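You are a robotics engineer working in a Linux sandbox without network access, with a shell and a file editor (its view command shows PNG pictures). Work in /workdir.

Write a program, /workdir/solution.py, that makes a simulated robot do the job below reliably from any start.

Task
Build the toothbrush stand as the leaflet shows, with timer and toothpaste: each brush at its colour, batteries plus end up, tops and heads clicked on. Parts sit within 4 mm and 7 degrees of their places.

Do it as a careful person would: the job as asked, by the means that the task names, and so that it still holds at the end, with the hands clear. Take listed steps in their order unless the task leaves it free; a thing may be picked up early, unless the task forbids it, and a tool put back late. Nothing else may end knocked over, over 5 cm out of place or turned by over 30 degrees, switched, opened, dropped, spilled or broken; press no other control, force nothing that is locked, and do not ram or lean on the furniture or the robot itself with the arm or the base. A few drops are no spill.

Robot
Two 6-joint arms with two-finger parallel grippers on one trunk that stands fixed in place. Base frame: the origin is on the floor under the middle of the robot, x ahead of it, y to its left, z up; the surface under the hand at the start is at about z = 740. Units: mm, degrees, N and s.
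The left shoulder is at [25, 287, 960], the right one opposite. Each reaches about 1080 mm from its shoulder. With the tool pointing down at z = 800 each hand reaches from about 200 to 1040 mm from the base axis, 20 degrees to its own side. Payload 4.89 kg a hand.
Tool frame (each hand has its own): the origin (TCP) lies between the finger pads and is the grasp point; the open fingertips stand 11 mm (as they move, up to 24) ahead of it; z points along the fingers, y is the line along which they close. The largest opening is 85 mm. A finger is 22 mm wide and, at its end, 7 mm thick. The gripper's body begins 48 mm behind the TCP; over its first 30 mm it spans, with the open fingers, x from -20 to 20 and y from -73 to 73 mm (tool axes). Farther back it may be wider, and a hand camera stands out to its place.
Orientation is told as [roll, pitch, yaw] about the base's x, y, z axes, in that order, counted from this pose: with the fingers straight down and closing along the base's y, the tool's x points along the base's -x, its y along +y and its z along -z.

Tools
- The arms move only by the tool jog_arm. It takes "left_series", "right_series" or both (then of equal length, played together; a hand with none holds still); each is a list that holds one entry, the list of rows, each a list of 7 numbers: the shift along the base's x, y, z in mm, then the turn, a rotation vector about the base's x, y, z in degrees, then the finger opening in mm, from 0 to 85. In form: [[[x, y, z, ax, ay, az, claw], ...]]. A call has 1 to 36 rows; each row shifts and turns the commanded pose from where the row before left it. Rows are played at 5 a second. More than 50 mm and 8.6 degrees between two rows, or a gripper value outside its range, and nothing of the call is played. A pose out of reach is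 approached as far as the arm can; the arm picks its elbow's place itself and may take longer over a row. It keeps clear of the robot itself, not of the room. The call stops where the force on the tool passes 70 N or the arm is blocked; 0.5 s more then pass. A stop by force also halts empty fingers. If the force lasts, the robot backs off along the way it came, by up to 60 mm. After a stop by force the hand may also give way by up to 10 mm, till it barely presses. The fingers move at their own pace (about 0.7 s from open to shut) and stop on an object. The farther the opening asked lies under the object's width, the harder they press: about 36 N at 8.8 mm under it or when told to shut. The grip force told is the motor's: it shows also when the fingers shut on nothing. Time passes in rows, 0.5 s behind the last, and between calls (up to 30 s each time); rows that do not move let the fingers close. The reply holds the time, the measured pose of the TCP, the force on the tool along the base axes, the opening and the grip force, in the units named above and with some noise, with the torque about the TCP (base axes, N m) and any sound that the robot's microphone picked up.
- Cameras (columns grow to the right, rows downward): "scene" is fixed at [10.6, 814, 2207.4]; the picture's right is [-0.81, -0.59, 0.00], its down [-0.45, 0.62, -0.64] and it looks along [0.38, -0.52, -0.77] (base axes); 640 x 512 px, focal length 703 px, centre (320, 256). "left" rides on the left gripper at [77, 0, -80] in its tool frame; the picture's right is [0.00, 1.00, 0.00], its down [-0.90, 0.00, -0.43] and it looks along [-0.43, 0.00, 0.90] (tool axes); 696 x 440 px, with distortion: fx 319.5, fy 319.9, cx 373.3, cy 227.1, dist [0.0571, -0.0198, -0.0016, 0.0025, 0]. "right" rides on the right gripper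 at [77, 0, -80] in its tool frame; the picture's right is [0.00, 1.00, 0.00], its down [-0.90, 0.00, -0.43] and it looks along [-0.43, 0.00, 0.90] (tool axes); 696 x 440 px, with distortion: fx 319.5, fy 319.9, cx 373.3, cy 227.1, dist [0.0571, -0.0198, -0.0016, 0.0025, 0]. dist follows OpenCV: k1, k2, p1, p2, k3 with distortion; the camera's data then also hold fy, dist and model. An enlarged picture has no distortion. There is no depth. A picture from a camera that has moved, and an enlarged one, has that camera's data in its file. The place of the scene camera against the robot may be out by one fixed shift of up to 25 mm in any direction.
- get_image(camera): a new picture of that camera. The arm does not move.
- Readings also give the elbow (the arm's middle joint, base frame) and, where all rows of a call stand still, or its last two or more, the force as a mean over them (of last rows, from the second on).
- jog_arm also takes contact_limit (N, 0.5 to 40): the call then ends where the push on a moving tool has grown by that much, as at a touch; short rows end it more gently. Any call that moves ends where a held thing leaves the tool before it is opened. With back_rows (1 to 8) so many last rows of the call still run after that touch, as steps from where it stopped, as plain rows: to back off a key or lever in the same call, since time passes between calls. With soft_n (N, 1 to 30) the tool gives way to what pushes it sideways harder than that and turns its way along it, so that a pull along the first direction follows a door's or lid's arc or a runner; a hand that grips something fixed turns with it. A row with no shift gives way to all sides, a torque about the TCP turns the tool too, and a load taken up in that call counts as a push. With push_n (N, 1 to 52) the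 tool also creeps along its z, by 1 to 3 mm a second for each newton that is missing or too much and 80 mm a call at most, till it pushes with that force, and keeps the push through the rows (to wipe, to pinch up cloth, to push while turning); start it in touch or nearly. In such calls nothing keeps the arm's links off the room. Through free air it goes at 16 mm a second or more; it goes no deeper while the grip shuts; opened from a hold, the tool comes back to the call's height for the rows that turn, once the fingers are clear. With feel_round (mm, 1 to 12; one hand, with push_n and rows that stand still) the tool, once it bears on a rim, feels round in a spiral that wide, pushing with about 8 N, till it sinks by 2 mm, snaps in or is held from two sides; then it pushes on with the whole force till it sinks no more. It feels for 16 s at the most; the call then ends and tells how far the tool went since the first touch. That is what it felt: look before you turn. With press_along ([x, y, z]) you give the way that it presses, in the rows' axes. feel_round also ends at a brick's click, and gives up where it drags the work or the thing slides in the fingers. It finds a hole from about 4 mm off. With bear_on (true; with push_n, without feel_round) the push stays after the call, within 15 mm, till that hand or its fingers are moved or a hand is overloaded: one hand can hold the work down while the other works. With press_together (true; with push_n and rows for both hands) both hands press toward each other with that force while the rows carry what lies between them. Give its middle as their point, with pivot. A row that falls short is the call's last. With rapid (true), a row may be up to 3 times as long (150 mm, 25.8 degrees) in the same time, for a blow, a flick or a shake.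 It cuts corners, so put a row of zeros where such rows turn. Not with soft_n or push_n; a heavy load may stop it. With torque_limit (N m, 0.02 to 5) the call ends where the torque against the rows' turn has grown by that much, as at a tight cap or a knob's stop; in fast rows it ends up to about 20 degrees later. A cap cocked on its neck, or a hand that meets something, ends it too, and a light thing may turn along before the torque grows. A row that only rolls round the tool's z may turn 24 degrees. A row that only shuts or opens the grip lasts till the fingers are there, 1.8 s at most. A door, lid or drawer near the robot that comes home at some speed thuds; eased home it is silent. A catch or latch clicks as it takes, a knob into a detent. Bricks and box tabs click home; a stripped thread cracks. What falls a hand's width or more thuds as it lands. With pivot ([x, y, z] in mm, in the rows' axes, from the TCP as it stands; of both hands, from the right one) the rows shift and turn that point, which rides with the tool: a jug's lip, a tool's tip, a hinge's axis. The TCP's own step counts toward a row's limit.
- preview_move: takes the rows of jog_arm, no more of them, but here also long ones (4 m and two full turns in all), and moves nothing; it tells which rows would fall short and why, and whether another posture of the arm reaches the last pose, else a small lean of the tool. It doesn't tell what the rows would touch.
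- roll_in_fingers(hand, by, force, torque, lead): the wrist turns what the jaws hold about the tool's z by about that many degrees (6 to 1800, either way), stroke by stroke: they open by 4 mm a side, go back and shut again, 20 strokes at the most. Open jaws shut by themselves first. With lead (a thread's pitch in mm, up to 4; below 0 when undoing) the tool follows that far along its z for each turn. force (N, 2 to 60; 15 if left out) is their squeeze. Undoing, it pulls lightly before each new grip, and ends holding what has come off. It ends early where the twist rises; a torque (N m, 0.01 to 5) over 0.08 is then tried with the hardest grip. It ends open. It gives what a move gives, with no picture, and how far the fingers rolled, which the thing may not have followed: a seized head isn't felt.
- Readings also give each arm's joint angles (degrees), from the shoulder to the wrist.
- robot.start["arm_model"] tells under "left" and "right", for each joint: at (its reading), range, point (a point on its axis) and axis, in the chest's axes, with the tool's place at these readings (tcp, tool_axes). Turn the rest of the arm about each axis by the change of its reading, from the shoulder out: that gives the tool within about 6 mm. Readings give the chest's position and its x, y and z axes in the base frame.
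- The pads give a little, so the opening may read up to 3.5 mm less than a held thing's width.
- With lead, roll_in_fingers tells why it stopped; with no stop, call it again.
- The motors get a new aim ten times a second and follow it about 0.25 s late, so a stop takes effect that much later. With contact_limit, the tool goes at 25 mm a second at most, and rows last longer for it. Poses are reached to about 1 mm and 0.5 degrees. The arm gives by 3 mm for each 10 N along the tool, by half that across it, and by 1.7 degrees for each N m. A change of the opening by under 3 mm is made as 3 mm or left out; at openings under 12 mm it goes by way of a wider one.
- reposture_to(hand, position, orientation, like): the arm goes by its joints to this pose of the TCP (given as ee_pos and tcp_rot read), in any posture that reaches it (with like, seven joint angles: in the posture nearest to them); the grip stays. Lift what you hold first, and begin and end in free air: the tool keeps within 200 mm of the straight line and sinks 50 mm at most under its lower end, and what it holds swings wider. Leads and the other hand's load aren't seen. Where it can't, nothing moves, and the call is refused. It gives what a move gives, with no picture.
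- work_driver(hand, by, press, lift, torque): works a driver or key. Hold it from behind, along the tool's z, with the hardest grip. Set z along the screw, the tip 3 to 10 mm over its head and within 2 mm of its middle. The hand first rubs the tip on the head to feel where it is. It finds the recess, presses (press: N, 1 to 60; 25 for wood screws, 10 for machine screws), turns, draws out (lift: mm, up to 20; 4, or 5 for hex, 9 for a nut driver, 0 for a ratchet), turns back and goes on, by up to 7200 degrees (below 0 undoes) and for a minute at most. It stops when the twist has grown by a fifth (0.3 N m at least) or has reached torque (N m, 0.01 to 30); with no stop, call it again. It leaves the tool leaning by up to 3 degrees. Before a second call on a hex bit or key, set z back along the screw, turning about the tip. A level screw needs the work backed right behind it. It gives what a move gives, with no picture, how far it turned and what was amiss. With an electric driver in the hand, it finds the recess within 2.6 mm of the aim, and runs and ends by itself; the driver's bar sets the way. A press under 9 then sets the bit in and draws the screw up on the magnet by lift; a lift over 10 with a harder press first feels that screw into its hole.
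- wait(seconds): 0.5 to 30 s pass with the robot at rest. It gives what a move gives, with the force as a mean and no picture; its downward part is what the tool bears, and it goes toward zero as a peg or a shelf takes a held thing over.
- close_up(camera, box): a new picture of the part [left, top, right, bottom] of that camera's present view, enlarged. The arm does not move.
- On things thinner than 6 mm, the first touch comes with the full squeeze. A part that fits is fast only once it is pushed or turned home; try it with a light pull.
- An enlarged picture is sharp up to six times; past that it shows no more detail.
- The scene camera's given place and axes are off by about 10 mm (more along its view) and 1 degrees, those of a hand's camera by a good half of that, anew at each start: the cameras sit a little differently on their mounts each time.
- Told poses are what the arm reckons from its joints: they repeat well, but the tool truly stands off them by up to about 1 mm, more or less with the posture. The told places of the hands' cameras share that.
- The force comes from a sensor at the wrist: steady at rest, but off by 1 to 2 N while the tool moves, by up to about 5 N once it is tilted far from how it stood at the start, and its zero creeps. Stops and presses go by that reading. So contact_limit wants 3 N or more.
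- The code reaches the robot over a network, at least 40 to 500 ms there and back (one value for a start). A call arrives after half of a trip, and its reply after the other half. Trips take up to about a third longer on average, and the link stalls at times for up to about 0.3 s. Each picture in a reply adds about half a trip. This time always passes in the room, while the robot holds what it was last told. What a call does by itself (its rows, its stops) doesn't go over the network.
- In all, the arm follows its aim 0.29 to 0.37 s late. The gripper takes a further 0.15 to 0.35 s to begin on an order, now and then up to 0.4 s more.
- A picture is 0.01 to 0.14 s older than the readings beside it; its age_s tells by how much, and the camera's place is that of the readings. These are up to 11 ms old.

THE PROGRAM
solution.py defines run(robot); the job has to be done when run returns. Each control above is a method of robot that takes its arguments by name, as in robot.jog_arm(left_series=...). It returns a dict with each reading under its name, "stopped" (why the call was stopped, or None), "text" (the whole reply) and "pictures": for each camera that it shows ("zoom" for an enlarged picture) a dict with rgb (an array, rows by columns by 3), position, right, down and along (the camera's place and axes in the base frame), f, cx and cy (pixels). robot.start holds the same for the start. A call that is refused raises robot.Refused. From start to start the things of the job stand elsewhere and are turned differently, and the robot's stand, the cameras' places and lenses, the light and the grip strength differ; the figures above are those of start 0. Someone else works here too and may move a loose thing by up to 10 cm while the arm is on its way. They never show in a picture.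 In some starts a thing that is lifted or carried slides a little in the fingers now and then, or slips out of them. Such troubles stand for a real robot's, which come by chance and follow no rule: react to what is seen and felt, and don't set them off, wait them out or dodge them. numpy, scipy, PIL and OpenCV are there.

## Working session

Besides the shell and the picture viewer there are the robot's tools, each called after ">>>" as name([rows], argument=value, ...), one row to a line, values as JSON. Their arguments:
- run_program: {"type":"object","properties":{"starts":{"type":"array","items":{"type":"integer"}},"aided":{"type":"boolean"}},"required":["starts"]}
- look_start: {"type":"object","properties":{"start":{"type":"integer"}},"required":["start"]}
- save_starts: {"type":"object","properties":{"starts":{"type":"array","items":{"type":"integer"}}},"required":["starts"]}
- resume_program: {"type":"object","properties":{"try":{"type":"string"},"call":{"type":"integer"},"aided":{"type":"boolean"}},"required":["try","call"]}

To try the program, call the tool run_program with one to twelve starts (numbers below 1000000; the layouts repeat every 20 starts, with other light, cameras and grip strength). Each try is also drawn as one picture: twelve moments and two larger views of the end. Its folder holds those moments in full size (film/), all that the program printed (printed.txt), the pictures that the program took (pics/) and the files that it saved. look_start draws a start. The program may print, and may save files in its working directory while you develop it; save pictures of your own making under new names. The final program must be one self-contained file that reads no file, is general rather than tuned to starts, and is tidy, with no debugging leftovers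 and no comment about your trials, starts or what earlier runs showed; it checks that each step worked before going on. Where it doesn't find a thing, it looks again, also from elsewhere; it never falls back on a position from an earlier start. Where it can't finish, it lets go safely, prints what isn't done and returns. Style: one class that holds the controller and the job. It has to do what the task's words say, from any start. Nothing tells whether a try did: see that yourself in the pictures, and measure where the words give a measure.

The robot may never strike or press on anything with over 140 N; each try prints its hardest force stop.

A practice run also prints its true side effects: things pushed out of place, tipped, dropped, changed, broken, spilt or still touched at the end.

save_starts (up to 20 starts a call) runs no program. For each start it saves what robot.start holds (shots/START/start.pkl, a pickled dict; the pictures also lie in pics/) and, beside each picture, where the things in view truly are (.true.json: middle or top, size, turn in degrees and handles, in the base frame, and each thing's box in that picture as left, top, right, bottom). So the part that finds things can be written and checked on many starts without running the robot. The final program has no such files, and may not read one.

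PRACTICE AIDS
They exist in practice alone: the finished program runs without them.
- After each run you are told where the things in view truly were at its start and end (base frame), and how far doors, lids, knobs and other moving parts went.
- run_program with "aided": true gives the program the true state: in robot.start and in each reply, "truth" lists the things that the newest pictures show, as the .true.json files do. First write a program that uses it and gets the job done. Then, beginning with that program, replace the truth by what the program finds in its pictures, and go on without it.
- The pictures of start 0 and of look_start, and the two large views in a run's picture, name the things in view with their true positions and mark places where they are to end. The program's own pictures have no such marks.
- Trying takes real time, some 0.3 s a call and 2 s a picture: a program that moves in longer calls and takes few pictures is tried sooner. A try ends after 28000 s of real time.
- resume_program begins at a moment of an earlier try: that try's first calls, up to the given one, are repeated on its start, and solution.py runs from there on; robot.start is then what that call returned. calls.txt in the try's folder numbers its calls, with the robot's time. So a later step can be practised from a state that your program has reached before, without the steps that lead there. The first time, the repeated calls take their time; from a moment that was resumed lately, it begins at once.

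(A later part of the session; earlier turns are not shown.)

```bash
cd /workdir/dev; cat p2_vision.py
```

```text
# ---------------------------------------------------------------- pictures

def make_view(picture, tool, opening, camera):
    """An undistorted picture with its tool pose; camera holds the hand's mount and table grey."""
    return SimpleNamespace(rgb=picture["rgb"], focal=picture["f"], tool=tool, opening=opening, camera=camera,
                           centre=np.array([picture["cx"], picture["cy"]]) - 0.5, maps={},
                           smooth=cv2.GaussianBlur(picture["rgb"].astype(np.float32), (0, 0), 0.9))


def table_grey(views):
    """The table's colour in these pictures: that of most of their colourless pixels."""
    pixels = np.vstack([view.rgb[60:280:4, 100:600:4].reshape(-1, 3) for view in views]).astype(float)
    return np.median(pixels[(pixels.min(1) > 0.72 * pixels.max(1)) & (pixels.max(1) > 40)], axis=0)


def mount_pose(error):
    """The camera's pose in the tool frame, given the six errors of its mount."""
    nominal = shift(*CAMERA_PLACE)
    nominal[:3, :3] = CAMERA_AXES
    return nominal @ twist(error)


def eye(view):
    return apply(view.tool, view.camera.mount[:3, 3])


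def project(view, points):
    local = apply(inverse(view.tool @ view.camera.mount), points)
    return local[..., :2] / np.maximum(local[..., 2:], 1.0) * view.focal + view.centre


def rays(view, pixels):
    flat = (np.asarray(pixels, float) - view.centre) / view.focal
    return unit(np.concatenate([flat, np.ones_like(flat[..., :1])], -1) @ (view.tool @ view.camera.mount)[:3, :3].T)


def at_height(view, pixels, z):
    """Where the rays through these pixels cross the level z."""
    way, start = rays(view, pixels), eye(view)
    return start + way * (z - start[2]) / np.minimum(way[..., 2:], -0.05)


def sample(image, pixels, mode=cv2.INTER_LINEAR):
    pixels = pixels.astype(np.float32)
    return cv2.remap(image, pixels[..., 0], pixels[..., 1], mode)


def behind_fingers(view, points, margin):
    boxes = hand_boxes(view.opening)[:7] + np.array([-margin, margin])[:, None]
    start = apply(inverse(view.tool), points)
    way = view.camera.mount[:3, 3] - start + 1e-9
    low, high = (boxes[:, :1] - start) / way, (boxes[:, 1:] - start) / way
    enter, leave = np.minimum(low, high).max(-1), np.maximum(low, high).min(-1)
    return ((enter < leave) & (leave > 0)).any(0)


def hidden(view, points, things, steps=RAY_STEPS):
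    """Which points the things hide from the camera."""
    path = points[:, None] + unit(eye(view) - points)[:, None] * steps[:, None]
    result = np.zeros(len(points), bool)
    for thing in things:
        if len(points) and np.linalg.norm(path[::4, ::4] - middle(thing), axis=-1).min() < \
                thing.model.height / 2 + thing.model.rows[:, 1].max() + 15:
            result |= inside(thing, path).any(1)
    return result


def colour_maps(view):
    """How surely (0 to 255) each pixel shows each colour, or "white", or is "clear" of the fingers."""
    if not view.maps:
        height, width = view.rgb.shape[:2]
        pixels = grid(np.linspace(0, height, 56), np.linspace(0, width, 88))[:, ::-1]
        free = ~behind_fingers(view, eye(view) + 300 * rays(view, pixels), 3.0)
        maps = {"clear": cv2.resize(free.reshape(56, 88).astype(np.float32), (width, height)) * view.rgb.any(-1)}
        balanced = view.smooth * (0.47 / view.camera.grey).astype(np.float32)
        hue, saturation, value = cv2.split(cv2.cvtColor(balanced, cv2.COLOR_RGB2HSV))
        maps["white"] = ramp(saturation, 0.3, 0.2) * (0.3 * ramp(value, 0.22, 0.32) + 0.7 * ramp(value, 0.5, 0.62))
        for colour, (centre, spread) in HUES.items():
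            faintest = 0.33 if centre < 60 else 0.2
            maps[colour] = (ramp(np.abs(wrap(hue - centre)), 1.3 * spread, 0.8 * spread) * ramp(value, 0.03, 0.08)
                            * ramp(saturation, faintest - 0.08, faintest + 0.08))
        view.maps = {colour: (255 * values).astype(np.uint8) for colour, values in maps.items()}
    return view.maps


def shade(view, colour, pixels):
    return sample(colour_maps(view)[colour], pixels) / np.float32(255)


def blobs(view, colour):
    """The middles of a colour's patches, in pixels."""
    mask = (np.minimum(colour_maps(view)[colour], colour_maps(view)["clear"]) > 127).astype(np.uint8)
    _, _, stats, centres = cv2.connectedComponentsWithStats(mask)
    side = np.sqrt(stats[1:, cv2.CC_STAT_AREA]) / view.focal
    return centres[1:][(side > 0.008) & (side < 0.45)]


# ---------------------------------------------------------------- finding things by their colours

def magnification(view, point):
    """Pixels to the mm at a point; 0 if it lies outside the picture."""
    size = np.array(view.rgb.shape[1::-1])
    in_picture = np.all(np.abs(project(view, point) - size / 2) < size / 2 + 30)
    return in_picture * view.focal / np.linalg.norm(point - eye(view))


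def likeness(views, thing, moves=np.zeros((1, 3)), others=()):
    """How well the pictures show a part's colours (0 to 1) after each of these shifts."""
    model, pick = thing.model, (slice(None, None, 2), slice(None, None, 4))
    points = apply(thing.pose, model.points[pick].reshape(-1, 3))
    faces, paints = model.faces[pick].reshape(-1, 3) @ thing.pose[:3, :3].T, model.paints[pick].ravel()
    light = 0.3 + 0.7 * ramp(unit(faces)[:, 2], 0.2, 0.8)
    centre = apply(thing.pose, model.marks[0])
    halo = centre + circle(0, model.rows[0, 1] + 12, count=12)[:, :3]
    shown = {paint: np.zeros(len(moves)) for paint in {"own", "tuft", "white"} & set(paints) | {"halo"}}
    seen = {paint: np.zeros(len(moves)) for paint in shown}
    for view in views:
        detail = magnification(view, centre) ** 2
        if not detail:
            continue
        area = (faces * unit(eye(view) - points)).sum(1)
        area[area > 0] *= ~hidden(view, points[area > 0], [thing, *others], RAY_STEPS[::2])
        for paint in shown:
            chosen = (area > 0) & (paints == paint)
            spots, weights = (halo, np.ones(len(halo))) if paint == "halo" else (points[chosen], area[chosen])
            if len(spots):
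                pixels = project(view, spots + moves[:, None])
                weights = shade(view, "clear", pixels) * weights * detail
                values = shade(view, "white" if paint == "white" else thing.colour, pixels)
                if paint == "white":
                    values = np.minimum(values / light[chosen], 1.0)
                shown[paint] += (weights * values).sum(1)
                seen[paint] += weights.sum(1)
    share = {paint: shown[paint] / (seen[paint] + 1.5) for paint in shown}
    if "tuft" in share:
        share["own"] = 0.5 * share["own"] + 0.5 * share["tuft"] + 0.1 * share["own"] * 1.5 / (seen["tuft"] + 1.5)
    return share["own"] * share.get("white", 1.0) * (1 - share["halo"] ** 2)


def tint(views, colour, points):
    """The share of the pictures that show a colour at any of the points, among those that see them."""
    shown = seen = 0.0
    for view in views:
        pixels = project(view, points[None])
        clear = shade(view, "clear", pixels) * magnification(view, points.mean(0)) ** 2
        shown += (clear * shade(view, colour, pixels)).max()
        seen += clear.mean()
    return shown / (seen + 0.05)


def erase(views, colours, points):
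    """Takes colours out of the pictures within the outline of the points, as a known thing explains them."""
    for view, colour in itertools.product(views, colours):
        hull = cv2.convexHull(np.clip(project(view, points), -5000, 5000).astype(np.int32))
        cv2.fillConvexPoly(colour_maps(view)[colour], hull, 0)
        cv2.polylines(colour_maps(view)[colour], [hull], True, 0, 5)


def explain(views, thing):
    """Takes a known thing's colour out of the pictures; green has a yellow fringe against wood."""
    if thing.colour:
        erase(views, [thing.colour] + ["yellow"] * (thing.colour == "green"), cloud(thing))


def rest_poses(kind, tumbled):
    """How a part rests at the start, or, if it may have tumbled, also lying and on top of other things."""
    model, poses = MODELS[kind], []
    yaws = [0] if model.is_round else range(0, 360 if kind == "head" else 180, 30)
    rolls = {"paste": [90], "head": [0, 90, 180, 270]}.get(kind, [0])
    for floor in (0, 14, 32) if tumbled else [RACK_HEIGHT * (kind == "head")]:
        poses += [shift(z=TABLE + floor) @ turn(z=yaw) for yaw in yaws]
        if tumbled or kind == "top":
            poses += [shift(z=TABLE + floor + model.rows[0, 1]) @ turn(z=heading) @ turn(y=90 + DROOPS.get(kind, 0))
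                      @ turn(z=roll) for heading in range(0, 360, 20) for roll in rolls]
    return poses


def climb(views, thing, others, free=False):
    """Shifts and turns a part to where its colours fit best; if free, it may also rise and tip. Gives that fit."""
    score, upright = 0.0, lean(thing.pose) < 10
    for step, swing in [(3.0, 15.0)] * 2 * free + [(2.5, 10.0), (1.5, 5.0), (0.7, 2.5)]:
        moves = grid(*[np.arange(-2, 3) * step] * 2, np.arange(-free, free + 1) * step)
        axes = [] if thing.model.is_round and upright else [np.array([0, 0, 1.0])]
        axes += [unit(np.cross(thing.pose[:3, 2], [0, 0, 1]))] if free and not upright else []
        pivot, trials = shift(*apply(thing.pose, thing.model.marks[0])), []
        for angles in [np.zeros(3)] + [side * swing * axis for axis in axes for side in (-1, 1)]:
            trial = moved(thing, pivot @ turn(*angles) @ inverse(pivot) @ thing.pose)
            scores = likeness(views, trial, moves, others)
            trials.append((scores.max(), shift(*moves[scores.argmax()]) @ trial.pose))
        score, thing.pose = max(trials, key=lambda trial: trial[0])
    return score


def judge(views, thing, others, free=False):
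    """Refines a guess at a part's pose by colours and then by edges; gives how well both bear it out."""
    colours = climb(views, thing, others, free)
    nearest = sorted(views, key=lambda view: -magnification(view, middle(thing)))[:4]
    spread = np.array([1.5, 1.5, 1.5, 4, 4, 4]) * [1, 1, free, *[free and lean(thing.pose) > 10] * 2, 1] + 0.01
    return colours ** 0.5 * fit_edges(nearest, thing, spread, others=others) if colours > 0.1 else 0.0


def end_mark(view, part):
    """How plainly (0 to 1) a picture shows what tells a part's ends apart: the timer's sand, a barrel's black seal."""
    if part.kind == "timer":
        return max(tint([view], colour, apply(part.pose, [[0, 0, 22]])) for colour in ("orange", "wood"))
    if part.kind != "barrel":
        return 0.0
    facing = unit(apply(inverse(part.pose), eye(view)) * [1, 1, 0])
    pixels = project(view, apply(part.pose, 9.4 * facing + grid([0], [0], np.arange(43, 63, 0.5))))[None]
    value, own = sample(view.smooth, pixels)[0].max(-1) + 1, shade(view, part.colour, pixels)[0]
    return float(((1 - value[4:-4] / np.minimum(value[:-8], value[8:])).clip(0) * own[:-8] * own[8:]).max())


def measure_lying(views, part, others):
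    """Measures a lying part in close-ups, with either end taken for its foot; gives how well the likelier way fits."""
    results, turned_round = [], part.pose @ shift(z=part.model.height) @ turn(x=180)
    for pose, free in itertools.product([part.pose, turned_round], (False, True)):
        trial = moved(part, pose)
        colours = climb(views, trial, others, free)
        for reach in (6.0, 3.0):
            score = colours ** 0.5 * fit_edges(views, trial, [3, 3, 3, 6, 6, 6], others=others, reach=reach)
        results.append((score + sum(end_mark(view, trial) > 0.3 for view in views), score, trial.pose))
    _, score, part.pose = max(results, key=lambda result: result[0])
    return score


def has_other_colour(view, part):
    """Whether a picture shows a part of a brush in another brush's colour."""
    fits = {colour: likeness([view], SimpleNamespace(**{**vars(part), "colour": colour}))[0] for colour in COLOURS}
    return max(fits.values()) > fits[part.colour] + 0.1


def search_part(views, part, others, rests, area, scenery, free):
    """The best match, as (score, pose), for a part in any of these rest poses at any patch of its colour.

    Patches outside the area are passed over, and so are those that the scenery, older pictures, also shows.
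    """
    if not views:
        return 0.0, None
    trials, moves = [], grid(*[np.arange(-8, 9, 4.0)] * 2, [0])
    patches = [(view, blobs(view, part.colour)) for view in views]
    for mark in part.model.marks:
        for height, poses in itertools.groupby(rests, lambda pose: round(apply(pose, [0, 0, mark[2]])[2])):
            poses = list(poses)
            seeds = np.vstack([at_height(view, pixels, height) for view, pixels in patches])
            while len(seeds):
                near = np.linalg.norm(seeds - seeds[0], axis=1) < 10
                seed, seeds = seeds[near].mean(0), seeds[~near]
                if (depth_within(area, seed) < 0 or np.hypot(*seed[:2]) > REACH
                        or any(inside(other, seed) for other in others)
                        or tint(views, part.colour, seed + moves) < 0.3
                        or tint(scenery, part.colour, seed + moves) > 0.5):
                    continue
                guesses = [moved(part, shift(*(seed - apply(pose, mark))[:2]) @ pose) for pose in poses]
                scores = np.array([likeness(views, guess, moves) for guess in guesses])
                order = np.argsort(-scores.max(1))
                reversed_ones = [k for k in order if np.sum(poses[k][:3, :3] * poses[order[0]][:3, :3]) < 0]
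                for k in [order[0], *reversed_ones[:1]]:
                    trials.append((scores[k].max(), moved(part, shift(*moves[scores[k].argmax()]) @ guesses[k].pose)))
    trials = sorted(trials, key=lambda trial: -trial[0])[:5]
    results = [(judge(views, trial, others, free), trial.pose) for score, trial in trials if score > 0.4 * trials[0][0]]
    return max(results, key=lambda result: result[0], default=(0.0, None))


def overhead(views, colour, z, area=None):
    """A plan of the workplace at the level z (rows along x, 2 mm each): where the pictures show a colour."""
    xs, ys = np.meshgrid(np.arange(150.0, 1150.0, 2), np.arange(-900.0, 900.0, 2), indexing="ij")
    points, shown, seen = np.stack([xs, ys, np.full_like(xs, z)], -1), 0.0, 0.0
    for view in views:
        pixels = project(view, points)
        weight = shade(view, "clear", pixels) * (400 / np.linalg.norm(points - eye(view), axis=-1)) ** 2
        shown, seen = shown + weight * shade(view, colour, pixels), seen + weight
    plan = (shown / (seen + 0.02)).astype(np.float32)
    if area is not None:
        corners = ((area - points[0, 0, :2]) / 2)[..., ::-1].astype(np.int32)
        plan *= cv2.fillConvexPoly(np.zeros_like(plan), corners, 1.0)
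    return plan, points


def match_plan(plan, points, pattern, half, yaws):
    """The score and level pose at which a pattern, a function of local x and y, fits a plan best."""
    xs, ys = np.meshgrid(*[np.arange(-half, half + 1, 2.0)] * 2, indexing="ij")
    results = []
    for yaw in yaws:
        cos, sin = np.cos(np.radians(yaw)), np.sin(np.radians(yaw))
        kernel = pattern(cos * xs + sin * ys, cos * ys - sin * xs).astype(np.float32)
        kernel = np.where(kernel > 0, kernel / kernel[kernel > 0].sum(), kernel / -kernel[kernel < 0].sum())
        fit = cv2.filter2D(plan, -1, kernel, borderType=cv2.BORDER_REPLICATE)
        place = points[np.unravel_index(fit.argmax(), fit.shape)]
        results.append((float(fit.max()), shift(*place) @ turn(z=yaw)))
    return max(results, key=lambda result: result[0])


def search_liner(views):
    """The liner: a white bar with darker holes and a darker surround."""
    def pattern(x, y):
        hole = np.min([np.hypot(x - slot, y) for slot in SLOTS.values()], 0)
        outside = np.maximum(abs(x) - 110, abs(y) - 20)
        return 1.0 * ((outside < -2) & (hole > 14)) - 3.0 * (hole < 12) - 1.0 * ((outside > 3) & (outside < 12))
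    plan, points = overhead(views, "white", TABLE + 32)
    score, pose = match_plan(plan, points, pattern, 126, range(0, 180, 3))
    return score, shift(z=-32) @ pose


def search_leaflet(views, others):
    """The foot of the leaflet: a long white edge that faces the robot."""
    def pattern(x, y):
        return 1.0 * ((abs(y) < 205) & (x > 2) & (x < 60)) - 1.0 * (
            ((abs(y) < 205) & (x < -2) & (x > -24)) | ((abs(abs(y) - 245) < 15) & (abs(x - 15) < 15)))
    plan, points = overhead(views, "white", TABLE + 3)
    for other in others:
        plan[inside(other, points + [0, 0, 10], -25.0)] = 0.3
    return match_plan(np.maximum(plan, 0.3), points, pattern, 266, range(-60, 61, 3))


def search_table(views):
    """The outline of the table's top: the hull of the largest colourless patch."""
    plan, points = overhead(views, "white", TABLE)
    mask = cv2.morphologyEx((plan > 0.2).astype(np.uint8), cv2.MORPH_OPEN, np.ones((9, 9), np.uint8))
    _, labels, stats, _ = cv2.connectedComponentsWithStats(mask)
    patch = labels == 1 + stats[1:, cv2.CC_STAT_AREA].argmax()
    return cv2.convexHull(points[patch][:, :2].astype(np.float32))


def depth_within(hull, point):
    """How far a point lies inside an outline."""
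    return cv2.pointPolygonTest(hull, (float(point[0]), float(point[1])), True)


def search_rack(views, area, last):
    """The rack: of the two wooden bars, the one near its last pose, or at first the one with the white heads on it."""
    def pattern(x, y):
        outside = np.maximum(abs(x) - 90, abs(y) - 23)
        return 1.0 * (outside < -2) - 1.0 * ((outside > 5) & (outside < 14))
    plan, points = overhead(views, "wood", TABLE + RACK_HEIGHT, area)
    white, bars = overhead(views, "white", TABLE + RACK_HEIGHT + 66)[0], []
    for _ in range(2):
        score, pose = match_plan(plan, points, pattern, 110, range(0, 180, 4))
        local = np.abs(apply(inverse(pose), points))
        plan[(local[..., 0] < 100) & (local[..., 1] < 35)] = 0.0
        heads = np.percentile(white[(local[..., 0] < 75) & (local[..., 1] < 12)], 90)
        bars.append((heads if last is None else score - np.linalg.norm(pose[:2, 3] - last[:2, 3]) / 300, pose))
    return max(bars, key=lambda bar: bar[0])[1]


def search_stand(views):
    """The stand, from its row of dots: every two dots suggest a pose that the others must bear out."""
    dots = np.array([[x, DOT_Y, 26.0] for x in SLOTS.values()])
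    between = np.array([[x, y, 26.0] for x in (-143, -110, -55, 0, 55, 110, 143) for y in (DOT_Y, -DOT_Y)])
    best = (0.0, None)
    for view in views:
        spots = [at_height(view, blobs(view, colour), TABLE + 26) for colour in COLOURS]
        for i, j in itertools.combinations(range(4), 2):
            for first, second in itertools.product(spots[i], spots[j]):
                scale = np.linalg.norm(second - first) / (dots[j, 0] - dots[i, 0])
                if abs(scale - 1) > 0.12:
                    continue
                scaled = dots * [scale, scale, 1]
                pose = (shift(*(first + second) / 2) @ turn(z=bearing(second - first))
                        @ shift(*-(scaled[i] + scaled[j]) / 2))
                misses = [np.linalg.norm(seen - dot, axis=1).min(initial=99.0)
                          for seen, dot in zip(spots, apply(pose, scaled))]
                stone = shade(view, "white", project(view, apply(pose, between))[None]).mean()
                score = float(np.mean(ramp(np.array(misses), 7.0, 1.0)) * (0.5 + 0.5 * stone))
                best = max(best, (score, pose), key=lambda result: result[0])
    return best


def search_patches(views, colour, area):
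    """Points on each flat thing of a colour that is wider than any part."""
    plan, points = overhead(views, colour, TABLE + 14, area)
    mask = cv2.morphologyEx((plan > 0.4).astype(np.uint8), cv2.MORPH_CLOSE, np.ones((7, 7), np.uint8))
    mask = cv2.morphologyEx(mask, cv2.MORPH_OPEN, cv2.getStructuringElement(cv2.MORPH_ELLIPSE, (17, 17)))
    count, labels, stats, _ = cv2.connectedComponentsWithStats(mask)
    return [points[::3, ::3][labels[::3, ::3] == label] + [0, 0, 4] for label in range(1, count)
            if stats[label, cv2.CC_STAT_AREA] > 800]


# ---------------------------------------------------------------- measuring things by their edges

def outline(view, thing, others):
    """The visible points of a thing's edges and silhouette, and their tangents."""
    model, edges = thing.model, thing.model.edges
    if model.points is not None:
        facing = (model.faces * (apply(inverse(thing.pose), eye(view)) - model.points)).sum(-1)
        after = np.roll(facing, -1, 1)
        level, k = np.nonzero((facing * after < 0) & (np.abs(model.rises[..., 2]) > 0.5))
        share = (facing[level, k] / (facing[level, k] - after[level, k]))[:, None]
        points = (1 - share) * model.points[level, k] + share * np.roll(model.points, -1, 1)[level, k]
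        edges = np.vstack([edges, np.c_[points, model.rises[level, k]]])
    points, tangents = apply(thing.pose, edges[:, :3]), edges[:, 3:] @ thing.pose[:3, :3].T
    pixels, size = project(view, points), np.array(view.rgb.shape[1::-1])
    keep = np.all((pixels > 5) & (pixels < size - 6), axis=1) & ~behind_fingers(view, points, 0.7)
    keep[keep] = ~hidden(view, points[keep], [thing, *others])
    return points[keep], tangents[keep]


def edge_profiles(view, points, tangents, reach):
    """How sharply the picture changes across each outline point, up to reach mm to either side."""
    pixels = project(view, points)
    along = unit(project(view, points + 0.05 * tangents) - pixels)
    normals = along[:, ::-1] * [-1, 1]
    scale = view.focal / apply(inverse(view.tool @ view.camera.mount), points.mean(0))[2]
    half = int(max(2.5, reach * scale) * 2) + 2
    steps = np.arange(-half, half + 1) * 0.5
    across = pixels[:, None] + steps[:, None] * normals[:, None]
    colours = sum(sample(view.smooth, across + side * along[:, None], cv2.INTER_CUBIC) for side in (-1.5, 0, 1.5))
    sharpness = np.linalg.norm(colours[:, 2:] - colours[:, :-2], axis=-1) * 40 / view.camera.grey.mean()
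    return SimpleNamespace(points=points, pixels=pixels, normals=normals, scale=scale,
                           steps=steps[1:-1], sharpness=sharpness)


def nearest_edges(profiles, expected, width):
    """For each profile, the place in pixels of the likeliest edge near the expected one, or NaN."""
    left, centre, right = (profiles.sharpness[:, k:k + len(profiles.steps) - 2] for k in range(3))
    places = profiles.steps[1:-1] + 0.25 * (left - right) / np.minimum(left - 2 * centre + right, -1e-6)
    merit = np.sqrt(np.minimum(centre, 25)) * np.exp(-((places - expected[:, None]) / width) ** 2)
    merit = np.where((centre > left) & (centre >= right) & (centre > 2.5), merit, 0.0)
    return np.where(merit.max(1) > 0.1, places[np.arange(len(places)), merit.argmax(1)], np.nan)


def fit_edges(views, thing, spread, pivot=None, others=(), reach=3.0):
    """Moves a thing so that its outline lies on the pictures' edges; gives the share that does.

    spread holds the expected error of its pose, as three shifts and three turns of the pivot pose.
    """
    pivot = shift(*middle(thing)) if pivot is None else pivot
    start, spread, error, share = thing.pose, np.array(spread, float), np.zeros(6), 0.0
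    for stage, span in enumerate((reach, reach / 2, 1.0, 0.7)):
        found = []
        for view in views:
            points, tangents = outline(view, thing, others)
            if len(points) > 8:
                profiles = edge_profiles(view, points, tangents, span)
                nudged = np.array([apply(pivot @ twist(0.01 * axis) @ inverse(pivot), points) for axis in np.eye(6)])
                profiles.slopes = ((project(view, nudged) - profiles.pixels) * profiles.normals).sum(-1).T / 0.01
                found.append(profiles)
        if not found:
            return 0.0
        step = best_guess(found, spread, reach) if stage == 0 else np.zeros(6)
        slopes = np.vstack([profiles.slopes / profiles.scale for profiles in found])
        for width in (1.0, 0.7, 0.5, 0.5):
            gaps = np.concatenate([nearest_edges(each, each.slopes @ step, max(1.5, width * each.scale)) / each.scale
                                   for each in found])
            weights = np.nan_to_num(1 / (1 + ((gaps - slopes @ step) / (0.4 * width)) ** 2)) / 0.5 ** 2
            step = np.linalg.solve((slopes.T * weights) @ slopes + np.diag(spread ** -2),
                                   (slopes.T * weights) @ np.nan_to_num(gaps) - error / spread ** 2)
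        error += step
        thing.pose = pivot @ twist(error) @ inverse(pivot) @ start
        limit = np.concatenate([np.full(len(each.points), max(0.35, 0.7 / each.scale)) for each in found])
        share = float(np.mean(np.abs(gaps - slopes @ step) < limit))
    return share


def best_guess(found, spread, reach):
    """Of many random small moves, the one that lays the most outline points on edges."""
    guesses = np.random.default_rng(0).normal(size=(3000, 6)) * np.minimum(spread, [reach / 2] * 3 + [2 * reach] * 3)
    guesses[:1000] *= 0.4
    merit = 0.0
    for profiles in found:
        edges = np.sqrt(np.minimum(profiles.sharpness, 16))
        edges[:, [0, -1]] = edges.mean()
        index = np.clip(np.rint((guesses @ profiles.slopes.T - profiles.steps[0]) * 2), 0, edges.shape[1] - 1)
        merit = merit + edges[np.arange(len(edges)), index.astype(int)].sum(1)
    return guesses[np.argmax(merit)]


def match_stand(view, stand):
    """The stand's edges in one picture from a camera that may be nearer or farther than told, or None."""
    pose = search_stand([view])[1]
    if pose is None or np.abs(difference(pose, stand.pose)).max() > 40:
        return None
    toward = unit(eye(view) - pose[:3, 3])
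    trials = [moved(stand, shift(*toward * nearer) @ pose) for nearer in range(-28, 29, 7)]
    shares = [fit_edges([view], trial, [3, 3, 10, 1.5, 1.5, 1.5], reach=4.0) for trial in trials]
    if max(shares) < 0.7:
        return None
    best = trials[np.argmax(shares)]
    profiles = edge_profiles(view, *outline(view, best, ()), 1.0)
    gaps = nearest_edges(profiles, np.zeros(len(profiles.points)), 2.0)
    good = np.isfinite(gaps)
    return SimpleNamespace(view=view, points=apply(inverse(best.pose), profiles.points[good]), scale=profiles.scale,
                           pixels=(profiles.pixels + gaps[:, None] * profiles.normals)[good],
                           normals=profiles.normals[good])


def calibrate(views, stand):
    """Finds a hand camera's mount and the stand's pose from pictures of the stand.

    Gives the share of the stand's edges that a middling picture bears out; 0 if too few sides are shown.
    """
    camera, start, solution = views[0].camera, stand.pose, np.zeros(9)
    spread = np.array([6, 6, 6, 0.7, 0.7, 0.7, 50, 50, 50])

    def set_up(values):
        camera.mount = mount_pose(values[:6])
        stand.pose = shift(*values[6:8], TABLE - start[2, 3]) @ start @ turn(z=values[8])

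    def misses(values):
        set_up(values)
        return [((project(match.view, apply(stand.pose, match.points)) - match.pixels) * match.normals).sum(-1)
                / match.scale for match in matches]

    matches = [match for match in (match_stand(view, stand) for view in views) if match]
    if len(matches) < 4 or np.ptp([wrap(tool_angles(match.view.tool)[0]) for match in matches]) < 60:
        return 0.0
    for loss in ("linear", "cauchy"):
        solution = least_squares(lambda values: np.concatenate([*misses(values), values / spread]),
                                 solution, loss=loss, f_scale=0.4).x
    return float(np.median([np.mean(np.abs(gaps) < 0.6) for gaps in misses(solution)]))
```

```bash
cd /workdir/dev; cat p3_control.py; cd ..; grep -n "truth\|open(\|pickle" solution.py
```

```text
# ---------------------------------------------------------------- the job

class Trouble(Exception):
    """A step did not work out."""


class NoWay(Trouble):
    """The arm cannot get there."""


class DeadEnd(Exception):
    """The job cannot go on."""


class StandBuilder:
    """Builds the stand step by step. One hand works at a time, while the other is parked."""

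    def __init__(self, robot):
        self.robot, self.readings = robot, dict(robot.start)
        self.arms = robot.start["arm_model"]
        self.chest = shift(*robot.start["chest position"])
        self.chest[:3, :3] = np.array(robot.start["chest axes"]).T
        self.cameras = {hand: SimpleNamespace(mount=mount_pose(np.zeros(6)), grey=np.full(3, 130.0)) for hand in HANDS}
        self.hand = "right"
        self.command, self.angles, self.opening = self.tool(), tool_angles(self.tool()), OPEN
        self.held, self.grip, self.width, self.clicked = None, None, None, False
        self.table_outline, self.rack, self.unreached = None, None, {hand: [] for hand in HANDS}
        self.fixtures, self.decoys, self.scenery = np.empty((0, 3)), [], []
        self.stand = new_thing("stand")
        self.liner = new_thing("liner", host=self.stand, seat=shift(z=6))
        barrels = [new_thing("barrel", colour, self.liner, shift(SLOTS[colour], 0, 4)) for colour in COLOURS]
        batteries = [new_thing("battery", "purple", barrel, shift(z=20)) for barrel in barrels]
        tops = [new_thing("top", barrel.colour, barrel, shift(z=50)) for barrel in barrels]
        heads = [new_thing("head", top.colour, top, shift(z=65)) for top in tops]
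        extras = [new_thing("timer", "orange", self.stand, shift(-143, 0, 6)),
                  new_thing("paste", "teal", self.stand, shift(143, 0, 6))]
        self.parts = [self.liner, *barrels, *batteries, *tops, *heads, *extras]

    # ------------------------------------------------------------ the working arm

    def use(self, hand):
        """Makes this the working hand, after parking the other."""
        if hand != self.hand:
            self.travel(PARKED[self.hand])
            self.hand = hand
            self.command, self.angles, self.opening = self.tool(), tool_angles(self.tool()), OPEN

    def tool(self):
        pose = shift(*self.readings[f"{self.hand}_ee_pos"])
        pose[:3, :3] = Rotation.from_euler("xyz", self.readings[f"{self.hand}_tcp_rot"], degrees=True).as_matrix()
        return pose @ TOOL_DOWN

    def height(self):
        return self.tool()[2, 3]

    def gap(self):
        return self.readings[f"{self.hand}_opening"]

    def follow(self, poses, **options):
        """Leads the tool through the poses, a row each; gives why it was stopped, or None."""
        for first in range(0, len(poses), 36):
            path = [self.command, *poses[first:first + 36]]
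            rows = [[*map(float, difference(after, before)), float(self.opening)]
                    for before, after in zip(path, path[1:])]
            reply = self.robot.jog_arm(**{f"{self.hand}_series": [rows]}, **options)
            self.command = path[-1]
            self.take_readings(reply)
            if reply["stopped"]:
                return reply["stopped"]
        return None

    def take_readings(self, reply):
        """Notes a reply, and notices a click, a held part that has gone, or a pose that the arm would not go to."""
        self.readings.update(reply)
        self.clicked |= bool(re.search("heard.*(snap|click)", reply["text"]))
        if reply["stopped"]:
            self.command = self.tool()
        if self.held and self.gap() < self.opening + 0.2 * (self.width - self.opening):
            self.held.pose, self.held = self.tool() @ self.grip, None
            raise Trouble("it slipped out of the fingers")
        if "out of reach" in reply["text"] and np.abs(difference(self.command, self.tool())).max() > 4:
            self.unreached[self.hand].append(self.command)
            self.command = self.tool()
            raise NoWay(f"the {self.hand} arm does not reach there")

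    def run_through(self, poses):
        """Moves through free air along the poses and makes sure that the tool has arrived."""
        stopped = self.follow(poses)
        miss = difference(self.tool(), poses[-1])
        if stopped or np.abs(miss).max() > 5:
            self.command = self.tool()
            raise Trouble(f"the {self.hand} arm did not arrive: {stopped or 'out of reach'}")
        self.command = advance(self.command, 0.3 * miss)

    def rise(self, way):
        self.run_through(straight(self.command, shift(z=way) @ self.command))

    def settle(self, goal, tolerance):
        """Goes to a pose exactly; joints stick over short ways, so each new try takes a short run-up."""
        if np.abs(difference(goal, self.tool())).max() > 2:
            self.travel(np.r_[goal[:3, 3], self.angles + wrap(tool_angles(goal) - self.angles)], goal)
        for _ in range(5):
            miss = difference(goal, self.tool())
            if np.hypot(*miss[:2]) < tolerance and (self.held is not self.liner or abs(miss[5]) < 0.15):
                return
            self.run_through([advance(goal, share * RUN_UP) for share in (0.6, 1, 0.4, 0)])

    def feel_down(self, heights, force):
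        """Lowers the tool through these heights, a row each; tells whether it met this force first."""
        poses = [shift(z=z - self.command[2, 3]) @ self.command for z in heights]
        return bool(self.follow(poses, contact_limit=force))

    def set_opening(self, opening):
        self.opening = min(opening, OPEN)
        self.follow([self.command])

    # ------------------------------------------------------------ keeping clear

    def things(self, *left_out):
        """The things whose places are known, but for those left out and the one in the hand."""
        return [thing for thing in [self.stand, *self.parts]
                if thing.pose is not None and all(thing is not other for other in (self.held, *left_out))]

    def obstacles(self, *left_out):
        return np.vstack([self.fixtures, *map(cloud, self.things(*left_out))])

    def arm_at(self, hand, joints):
        """The joints' points and axes and the tool's pose at these joint readings."""
        arm, pose, points, axes = self.arms[hand], self.chest, [], []
        for point, axis, change in zip(np.array(arm["point"]), np.array(arm["axis"]), joints - arm["at"]):
            points.append(apply(pose, point))
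            axes.append(pose[:3, :3] @ axis)
            pose = pose @ shift(*point) @ turn(*axis * change) @ shift(*-point)
        tool = shift(*arm["tcp"])
        tool[:3, :3] = np.array(arm["tool_axes"]).T
        return np.array(points), np.array(axes), pose @ tool

    def arm_fits(self, hand, aim, obstacles):
        """Whether the arm reaches an aim, with its forearm and wrist clear of the table and the obstacles."""
        if any(np.all(np.abs(difference(pose, tool_pose(aim))) < SAME_AIM) for pose in self.unreached[hand]):
            return False
        joints = np.array(self.arms[hand]["at"], float)
        home = self.arm_at(hand, joints)[2]
        start = np.r_[home[:3, 3], tool_angles(home)]
        for share in (0.2, 0.4, 0.6, 0.8, 1, 1, 1, 1):
            points, axes, pose = self.arm_at(hand, joints)
            miss = difference(tool_pose(start + share * (aim - start)), pose)
            slopes = np.c_[np.radians(np.cross(axes, pose[:3, 3] - points)), axes].T
            joints += np.clip(np.linalg.lstsq(slopes, miss, rcond=1e-4)[0], -60, 60)
        low, high = np.array(self.arms[hand]["range"]).T
        if np.abs(miss).max() > 1 or np.any((low < high) & (np.minimum(joints - low, high - joints) < JOINT_MARGINS)):
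            return False
        spots = np.vstack([np.linspace(points[3], points[4], 6), points[5:]])
        gaps = np.linalg.norm(obstacles - spots[:, None], axis=-1).min(1, initial=np.inf)
        return bool(np.all(np.minimum(gaps, spots[:, 2] - TABLE) > ARM_RADII))

    def choose_aim(self, hand, aims, opening, obstacles, sight=None):
        """Of the aims that the arm reaches, the roomiest, with its room; sight is a point to keep in view."""
        rated, boxes = [], hand_boxes(opening)
        for aim in aims:
            pose, near = tool_pose(aim), nearby(obstacles, aim[:3])
            room = min(box_gap(boxes, apply(inverse(pose), near)), underside(pose, boxes[6:]) - TABLE, ROOMY)
            view = 0 if sight is None else line_gap(sight, apply(pose, CAMERA_PLACE), near[near[:, 2] > sight[2]])
            for yaw in (wrap(aim[3]), wrap(aim[3]) - np.copysign(360, wrap(aim[3]))):
                rated.append((room + 0.1 * min(view, 30) - 0.004 * abs(yaw), room, np.r_[aim[:3], yaw, aim[4]]))
        for _, room, aim in sorted(rated, key=lambda entry: -entry[0]):
            above = np.r_[aim[:2], max(aim[2] + 40, TABLE + 200), aim[3:]]
            if room > 0 and self.arm_fits(hand, aim, obstacles) and self.arm_fits(hand, above, obstacles):
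                return room, aim
        return 0.0, None

    def clear_heights(self, aims, margin):
        """For each aim, the lowest height at which the hand and its load keep this margin to everything."""
        bodies, obstacles = [(np.eye(4), hand_boxes(self.opening))], self.obstacles()
        if self.held:
            bodies = [(np.eye(4), hand_boxes(self.width)), (self.grip, bounds(self.held))]
        return np.array([aim[2] + max(lift_to_clear(tool_pose(aim) @ offset, boxes, obstacles, margin)
                                      for offset, boxes in bodies) for aim in aims])

    def has_room(self, aim, margin):
        return self.clear_heights([aim], margin)[0] < aim[2]

    def lowered(self, way):
        """A way that climbs only where it has to, and ends no lower than before."""
        heights = self.clear_heights(way, CLEARANCE)
        heights[-1] = max(heights[-1], way[-1, 2])
        along = np.r_[0, np.cumsum(np.linalg.norm(np.diff(way, axis=0) * [1, 1, 0, 2, 2], axis=1))]
        heights = (heights - 1.5 * np.maximum(np.abs(along - along[:, None]) - 20, 0)).max(1)
        return np.c_[way[:, :2], heights, way[:, 3:]]

    def hazard(self, way):
        """How much harm a fall of the load could do on a way: more from high up, and near the table's edge."""
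        drops = np.maximum(way[1:, 2] - TABLE - np.linalg.norm(self.grip[:3, 3]), 0) + 20
        edges = np.clip([depth_within(self.table_outline, aim) for aim in way[1:]], 20, 300)
        return np.sum(np.linalg.norm(np.diff(way[:, :3], axis=0), axis=1) * drops / edges)

    def ways_to(self, aim):
        """Clear ways to an aim, as rows of aims, the best first.

        A load is offered low bends; then come ever higher lines, and last detours that draw the arm in.
        """
        start = np.r_[self.command[:3, 3], self.angles]
        count = int((np.abs(aim - start) / [15, 15, np.inf, 8, 8]).max()) + 2
        way, phase = np.linspace(start, aim, count), np.linspace(0, np.pi, count)[:, None]
        if self.held and count > 3:
            aside = np.array([start[1] - aim[1], aim[0] - start[0], 0, 0, 0])
            bends = [way + aside * (bow * np.sin(phase) + skew * np.sin(2 * phase))
                     for bow, skew in grid(np.linspace(-0.36, 0.36, 7), [-0.15, 0, 0.15])]
            yield from sorted(map(self.lowered, bends), key=self.hazard)
        heights = self.clear_heights(way, CLEARANCE if count > 3 else 4.0)
        for floor in np.arange(heights[heights > way[:, 2]].max(initial=way[:, 2].min()), 1200.0, 15.0):
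            yield np.c_[way[:, :2], np.maximum(way[:, 2], floor), way[:, 3:]]
        way, phase = np.linspace(start, aim, count + 24), np.linspace(0, np.pi, count + 24)[:, None]
        inward = np.r_[unit(apply(self.chest, self.arms[self.hand]["point"][0])[:2] - way[:, :2].mean(0)), 0, 0, 0]
        for depth in (50, 100, 180, -80):
            yield self.lowered(way + depth * inward * np.minimum(2 * np.sin(phase), 1))

    def travel(self, aim, end=None):
        """Rises as far as need be, crosses over, and sinks to the aim, or to an exact pose near it."""
        obstacles = self.obstacles()
        way = next((way for way in self.ways_to(aim)
                    if all(self.arm_fits(self.hand, step, obstacles) for step in way[:0:-4])), None)
        if way is None:
            self.unreached[self.hand].append(tool_pose(aim))
            raise NoWay(f"the {self.hand} arm has no clear way")
        steps, pace = np.diff(way, axis=0), CARRY_SHIFT if self.held else ROW_SHIFT
        rows = np.r_[0, np.cumsum(np.maximum(np.linalg.norm(steps[:, :3], axis=1) / pace,
                                             np.linalg.norm(steps[:, 3:], axis=1) / ROW_TURN) + 1e-6)]
        poses = straight(self.command, tool_pose(way[0]))
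        poses += map(tool_pose, interp1d(rows / rows[-1], way, axis=0)(eased(rows[-1])))
        poses += straight(poses[-1], tool_pose(aim) if end is None else end)
        try:
            self.run_through(poses)
        finally:
            reached = way[np.argmin(np.linalg.norm(way[:, :2] - self.tool()[:2, 3], axis=1)
                                    + np.abs(wrap(way[:, 3] - tool_angles(self.tool())[0]))), 3:]
            self.angles = reached + wrap(tool_angles(self.tool()) - reached)

    # ------------------------------------------------------------ looking

    def look(self, points=None):
        """A picture from the hand at rest; given points, a close-up around them."""
        self.take_readings(self.robot.wait(seconds=0.5))
        lens, camera = self.robot.start["pictures"][self.hand], self.cameras[self.hand]
        size = np.array(lens["rgb"].shape[1::-1], float)
        box = np.r_[0, 0, size]
        if points is not None:
            pixels = project(make_view(lens, self.tool(), OPEN, camera), points)
            half = size / 2 * np.clip((np.ptp(pixels, axis=0) / size).max() + 0.12, 0.25, 1.0)
            centre = np.clip((pixels.min(0) + pixels.max(0)) / 2, half, size - half)
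            box = np.r_[centre - half, centre + half]
        picture = self.robot.close_up(camera=self.hand, box=box.tolist())["pictures"]["zoom"]
        return make_view(picture, self.tool(), self.gap(), camera)

    def look_at(self, point, distance, angles, points=None):
        """A list with a picture of a point from the roomiest of these yaws and tilts; empty if none will do."""
        aims = [np.r_[point - apply(tool_pose([0, 0, 0, *pair]), CAMERA_PLACE + distance * CAMERA_AXES[:, 2]), pair]
                for pair in angles]
        self.opening = self.opening if self.held else OPEN
        aim = self.choose_aim(self.hand, [aim for aim in aims if self.has_room(aim, 12)], OPEN, self.obstacles())[1]
        if aim is None:
            return []
        try:
            self.travel(aim)
        except NoWay:
            return []
        return [self.look(points)]

    def look_around(self, place, distance, points=None):
        """Pictures of a place from up to three sides."""
        if not self.held:
            self.use(self.hands_for(place)[0])
        sides = [[(0, -25), (45, -25), (-45, -25)], [(-70, 0), (-100, 0), (-40, 0), (110, -50)],
                 [(70, 0), (100, 0), (40, 0), (-110, -50)]]
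        return [view for angles in sides
                for view in self.look_at(place, distance, angles, points)
                or self.look_at(place, distance + 100, angles, points)]

    def scan(self, offset):
        """Pictures of the whole table from high up."""
        views = []
        for hand in HANDS:
            self.use(hand)
            self.opening = OPEN
            for x, y in SURVEY[hand]:
                self.travel(np.array([x + offset, y + offset, TABLE + 325, 0.0, -10.0]))
                views.append(self.look())
        return views

    def calibrate_camera(self, far_views):
        """Measures how the hand's camera sits on its mount, by pictures of the stand from several sides."""
        far_views = [view for view in far_views if view.camera is self.cameras[self.hand]]
        for turned in (0, 15, -15):
            views = [view for along, distance, yaw, tilt in CALIBRATION
                     for view in self.look_at(apply(self.stand.pose, [along, 0, 26]), distance,
                                              [(yaw + turned, tilt + more) for more in (0, 20, -20, 40)])]
            score, pose = search_stand(views[-2:])
            if score > 0.5:
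                self.stand.pose = pose
                if calibrate(views + far_views, self.stand) > 0.6:
                    return
            far_views = []
        raise Trouble(f"the {self.hand} camera could not be calibrated on the stand")
```

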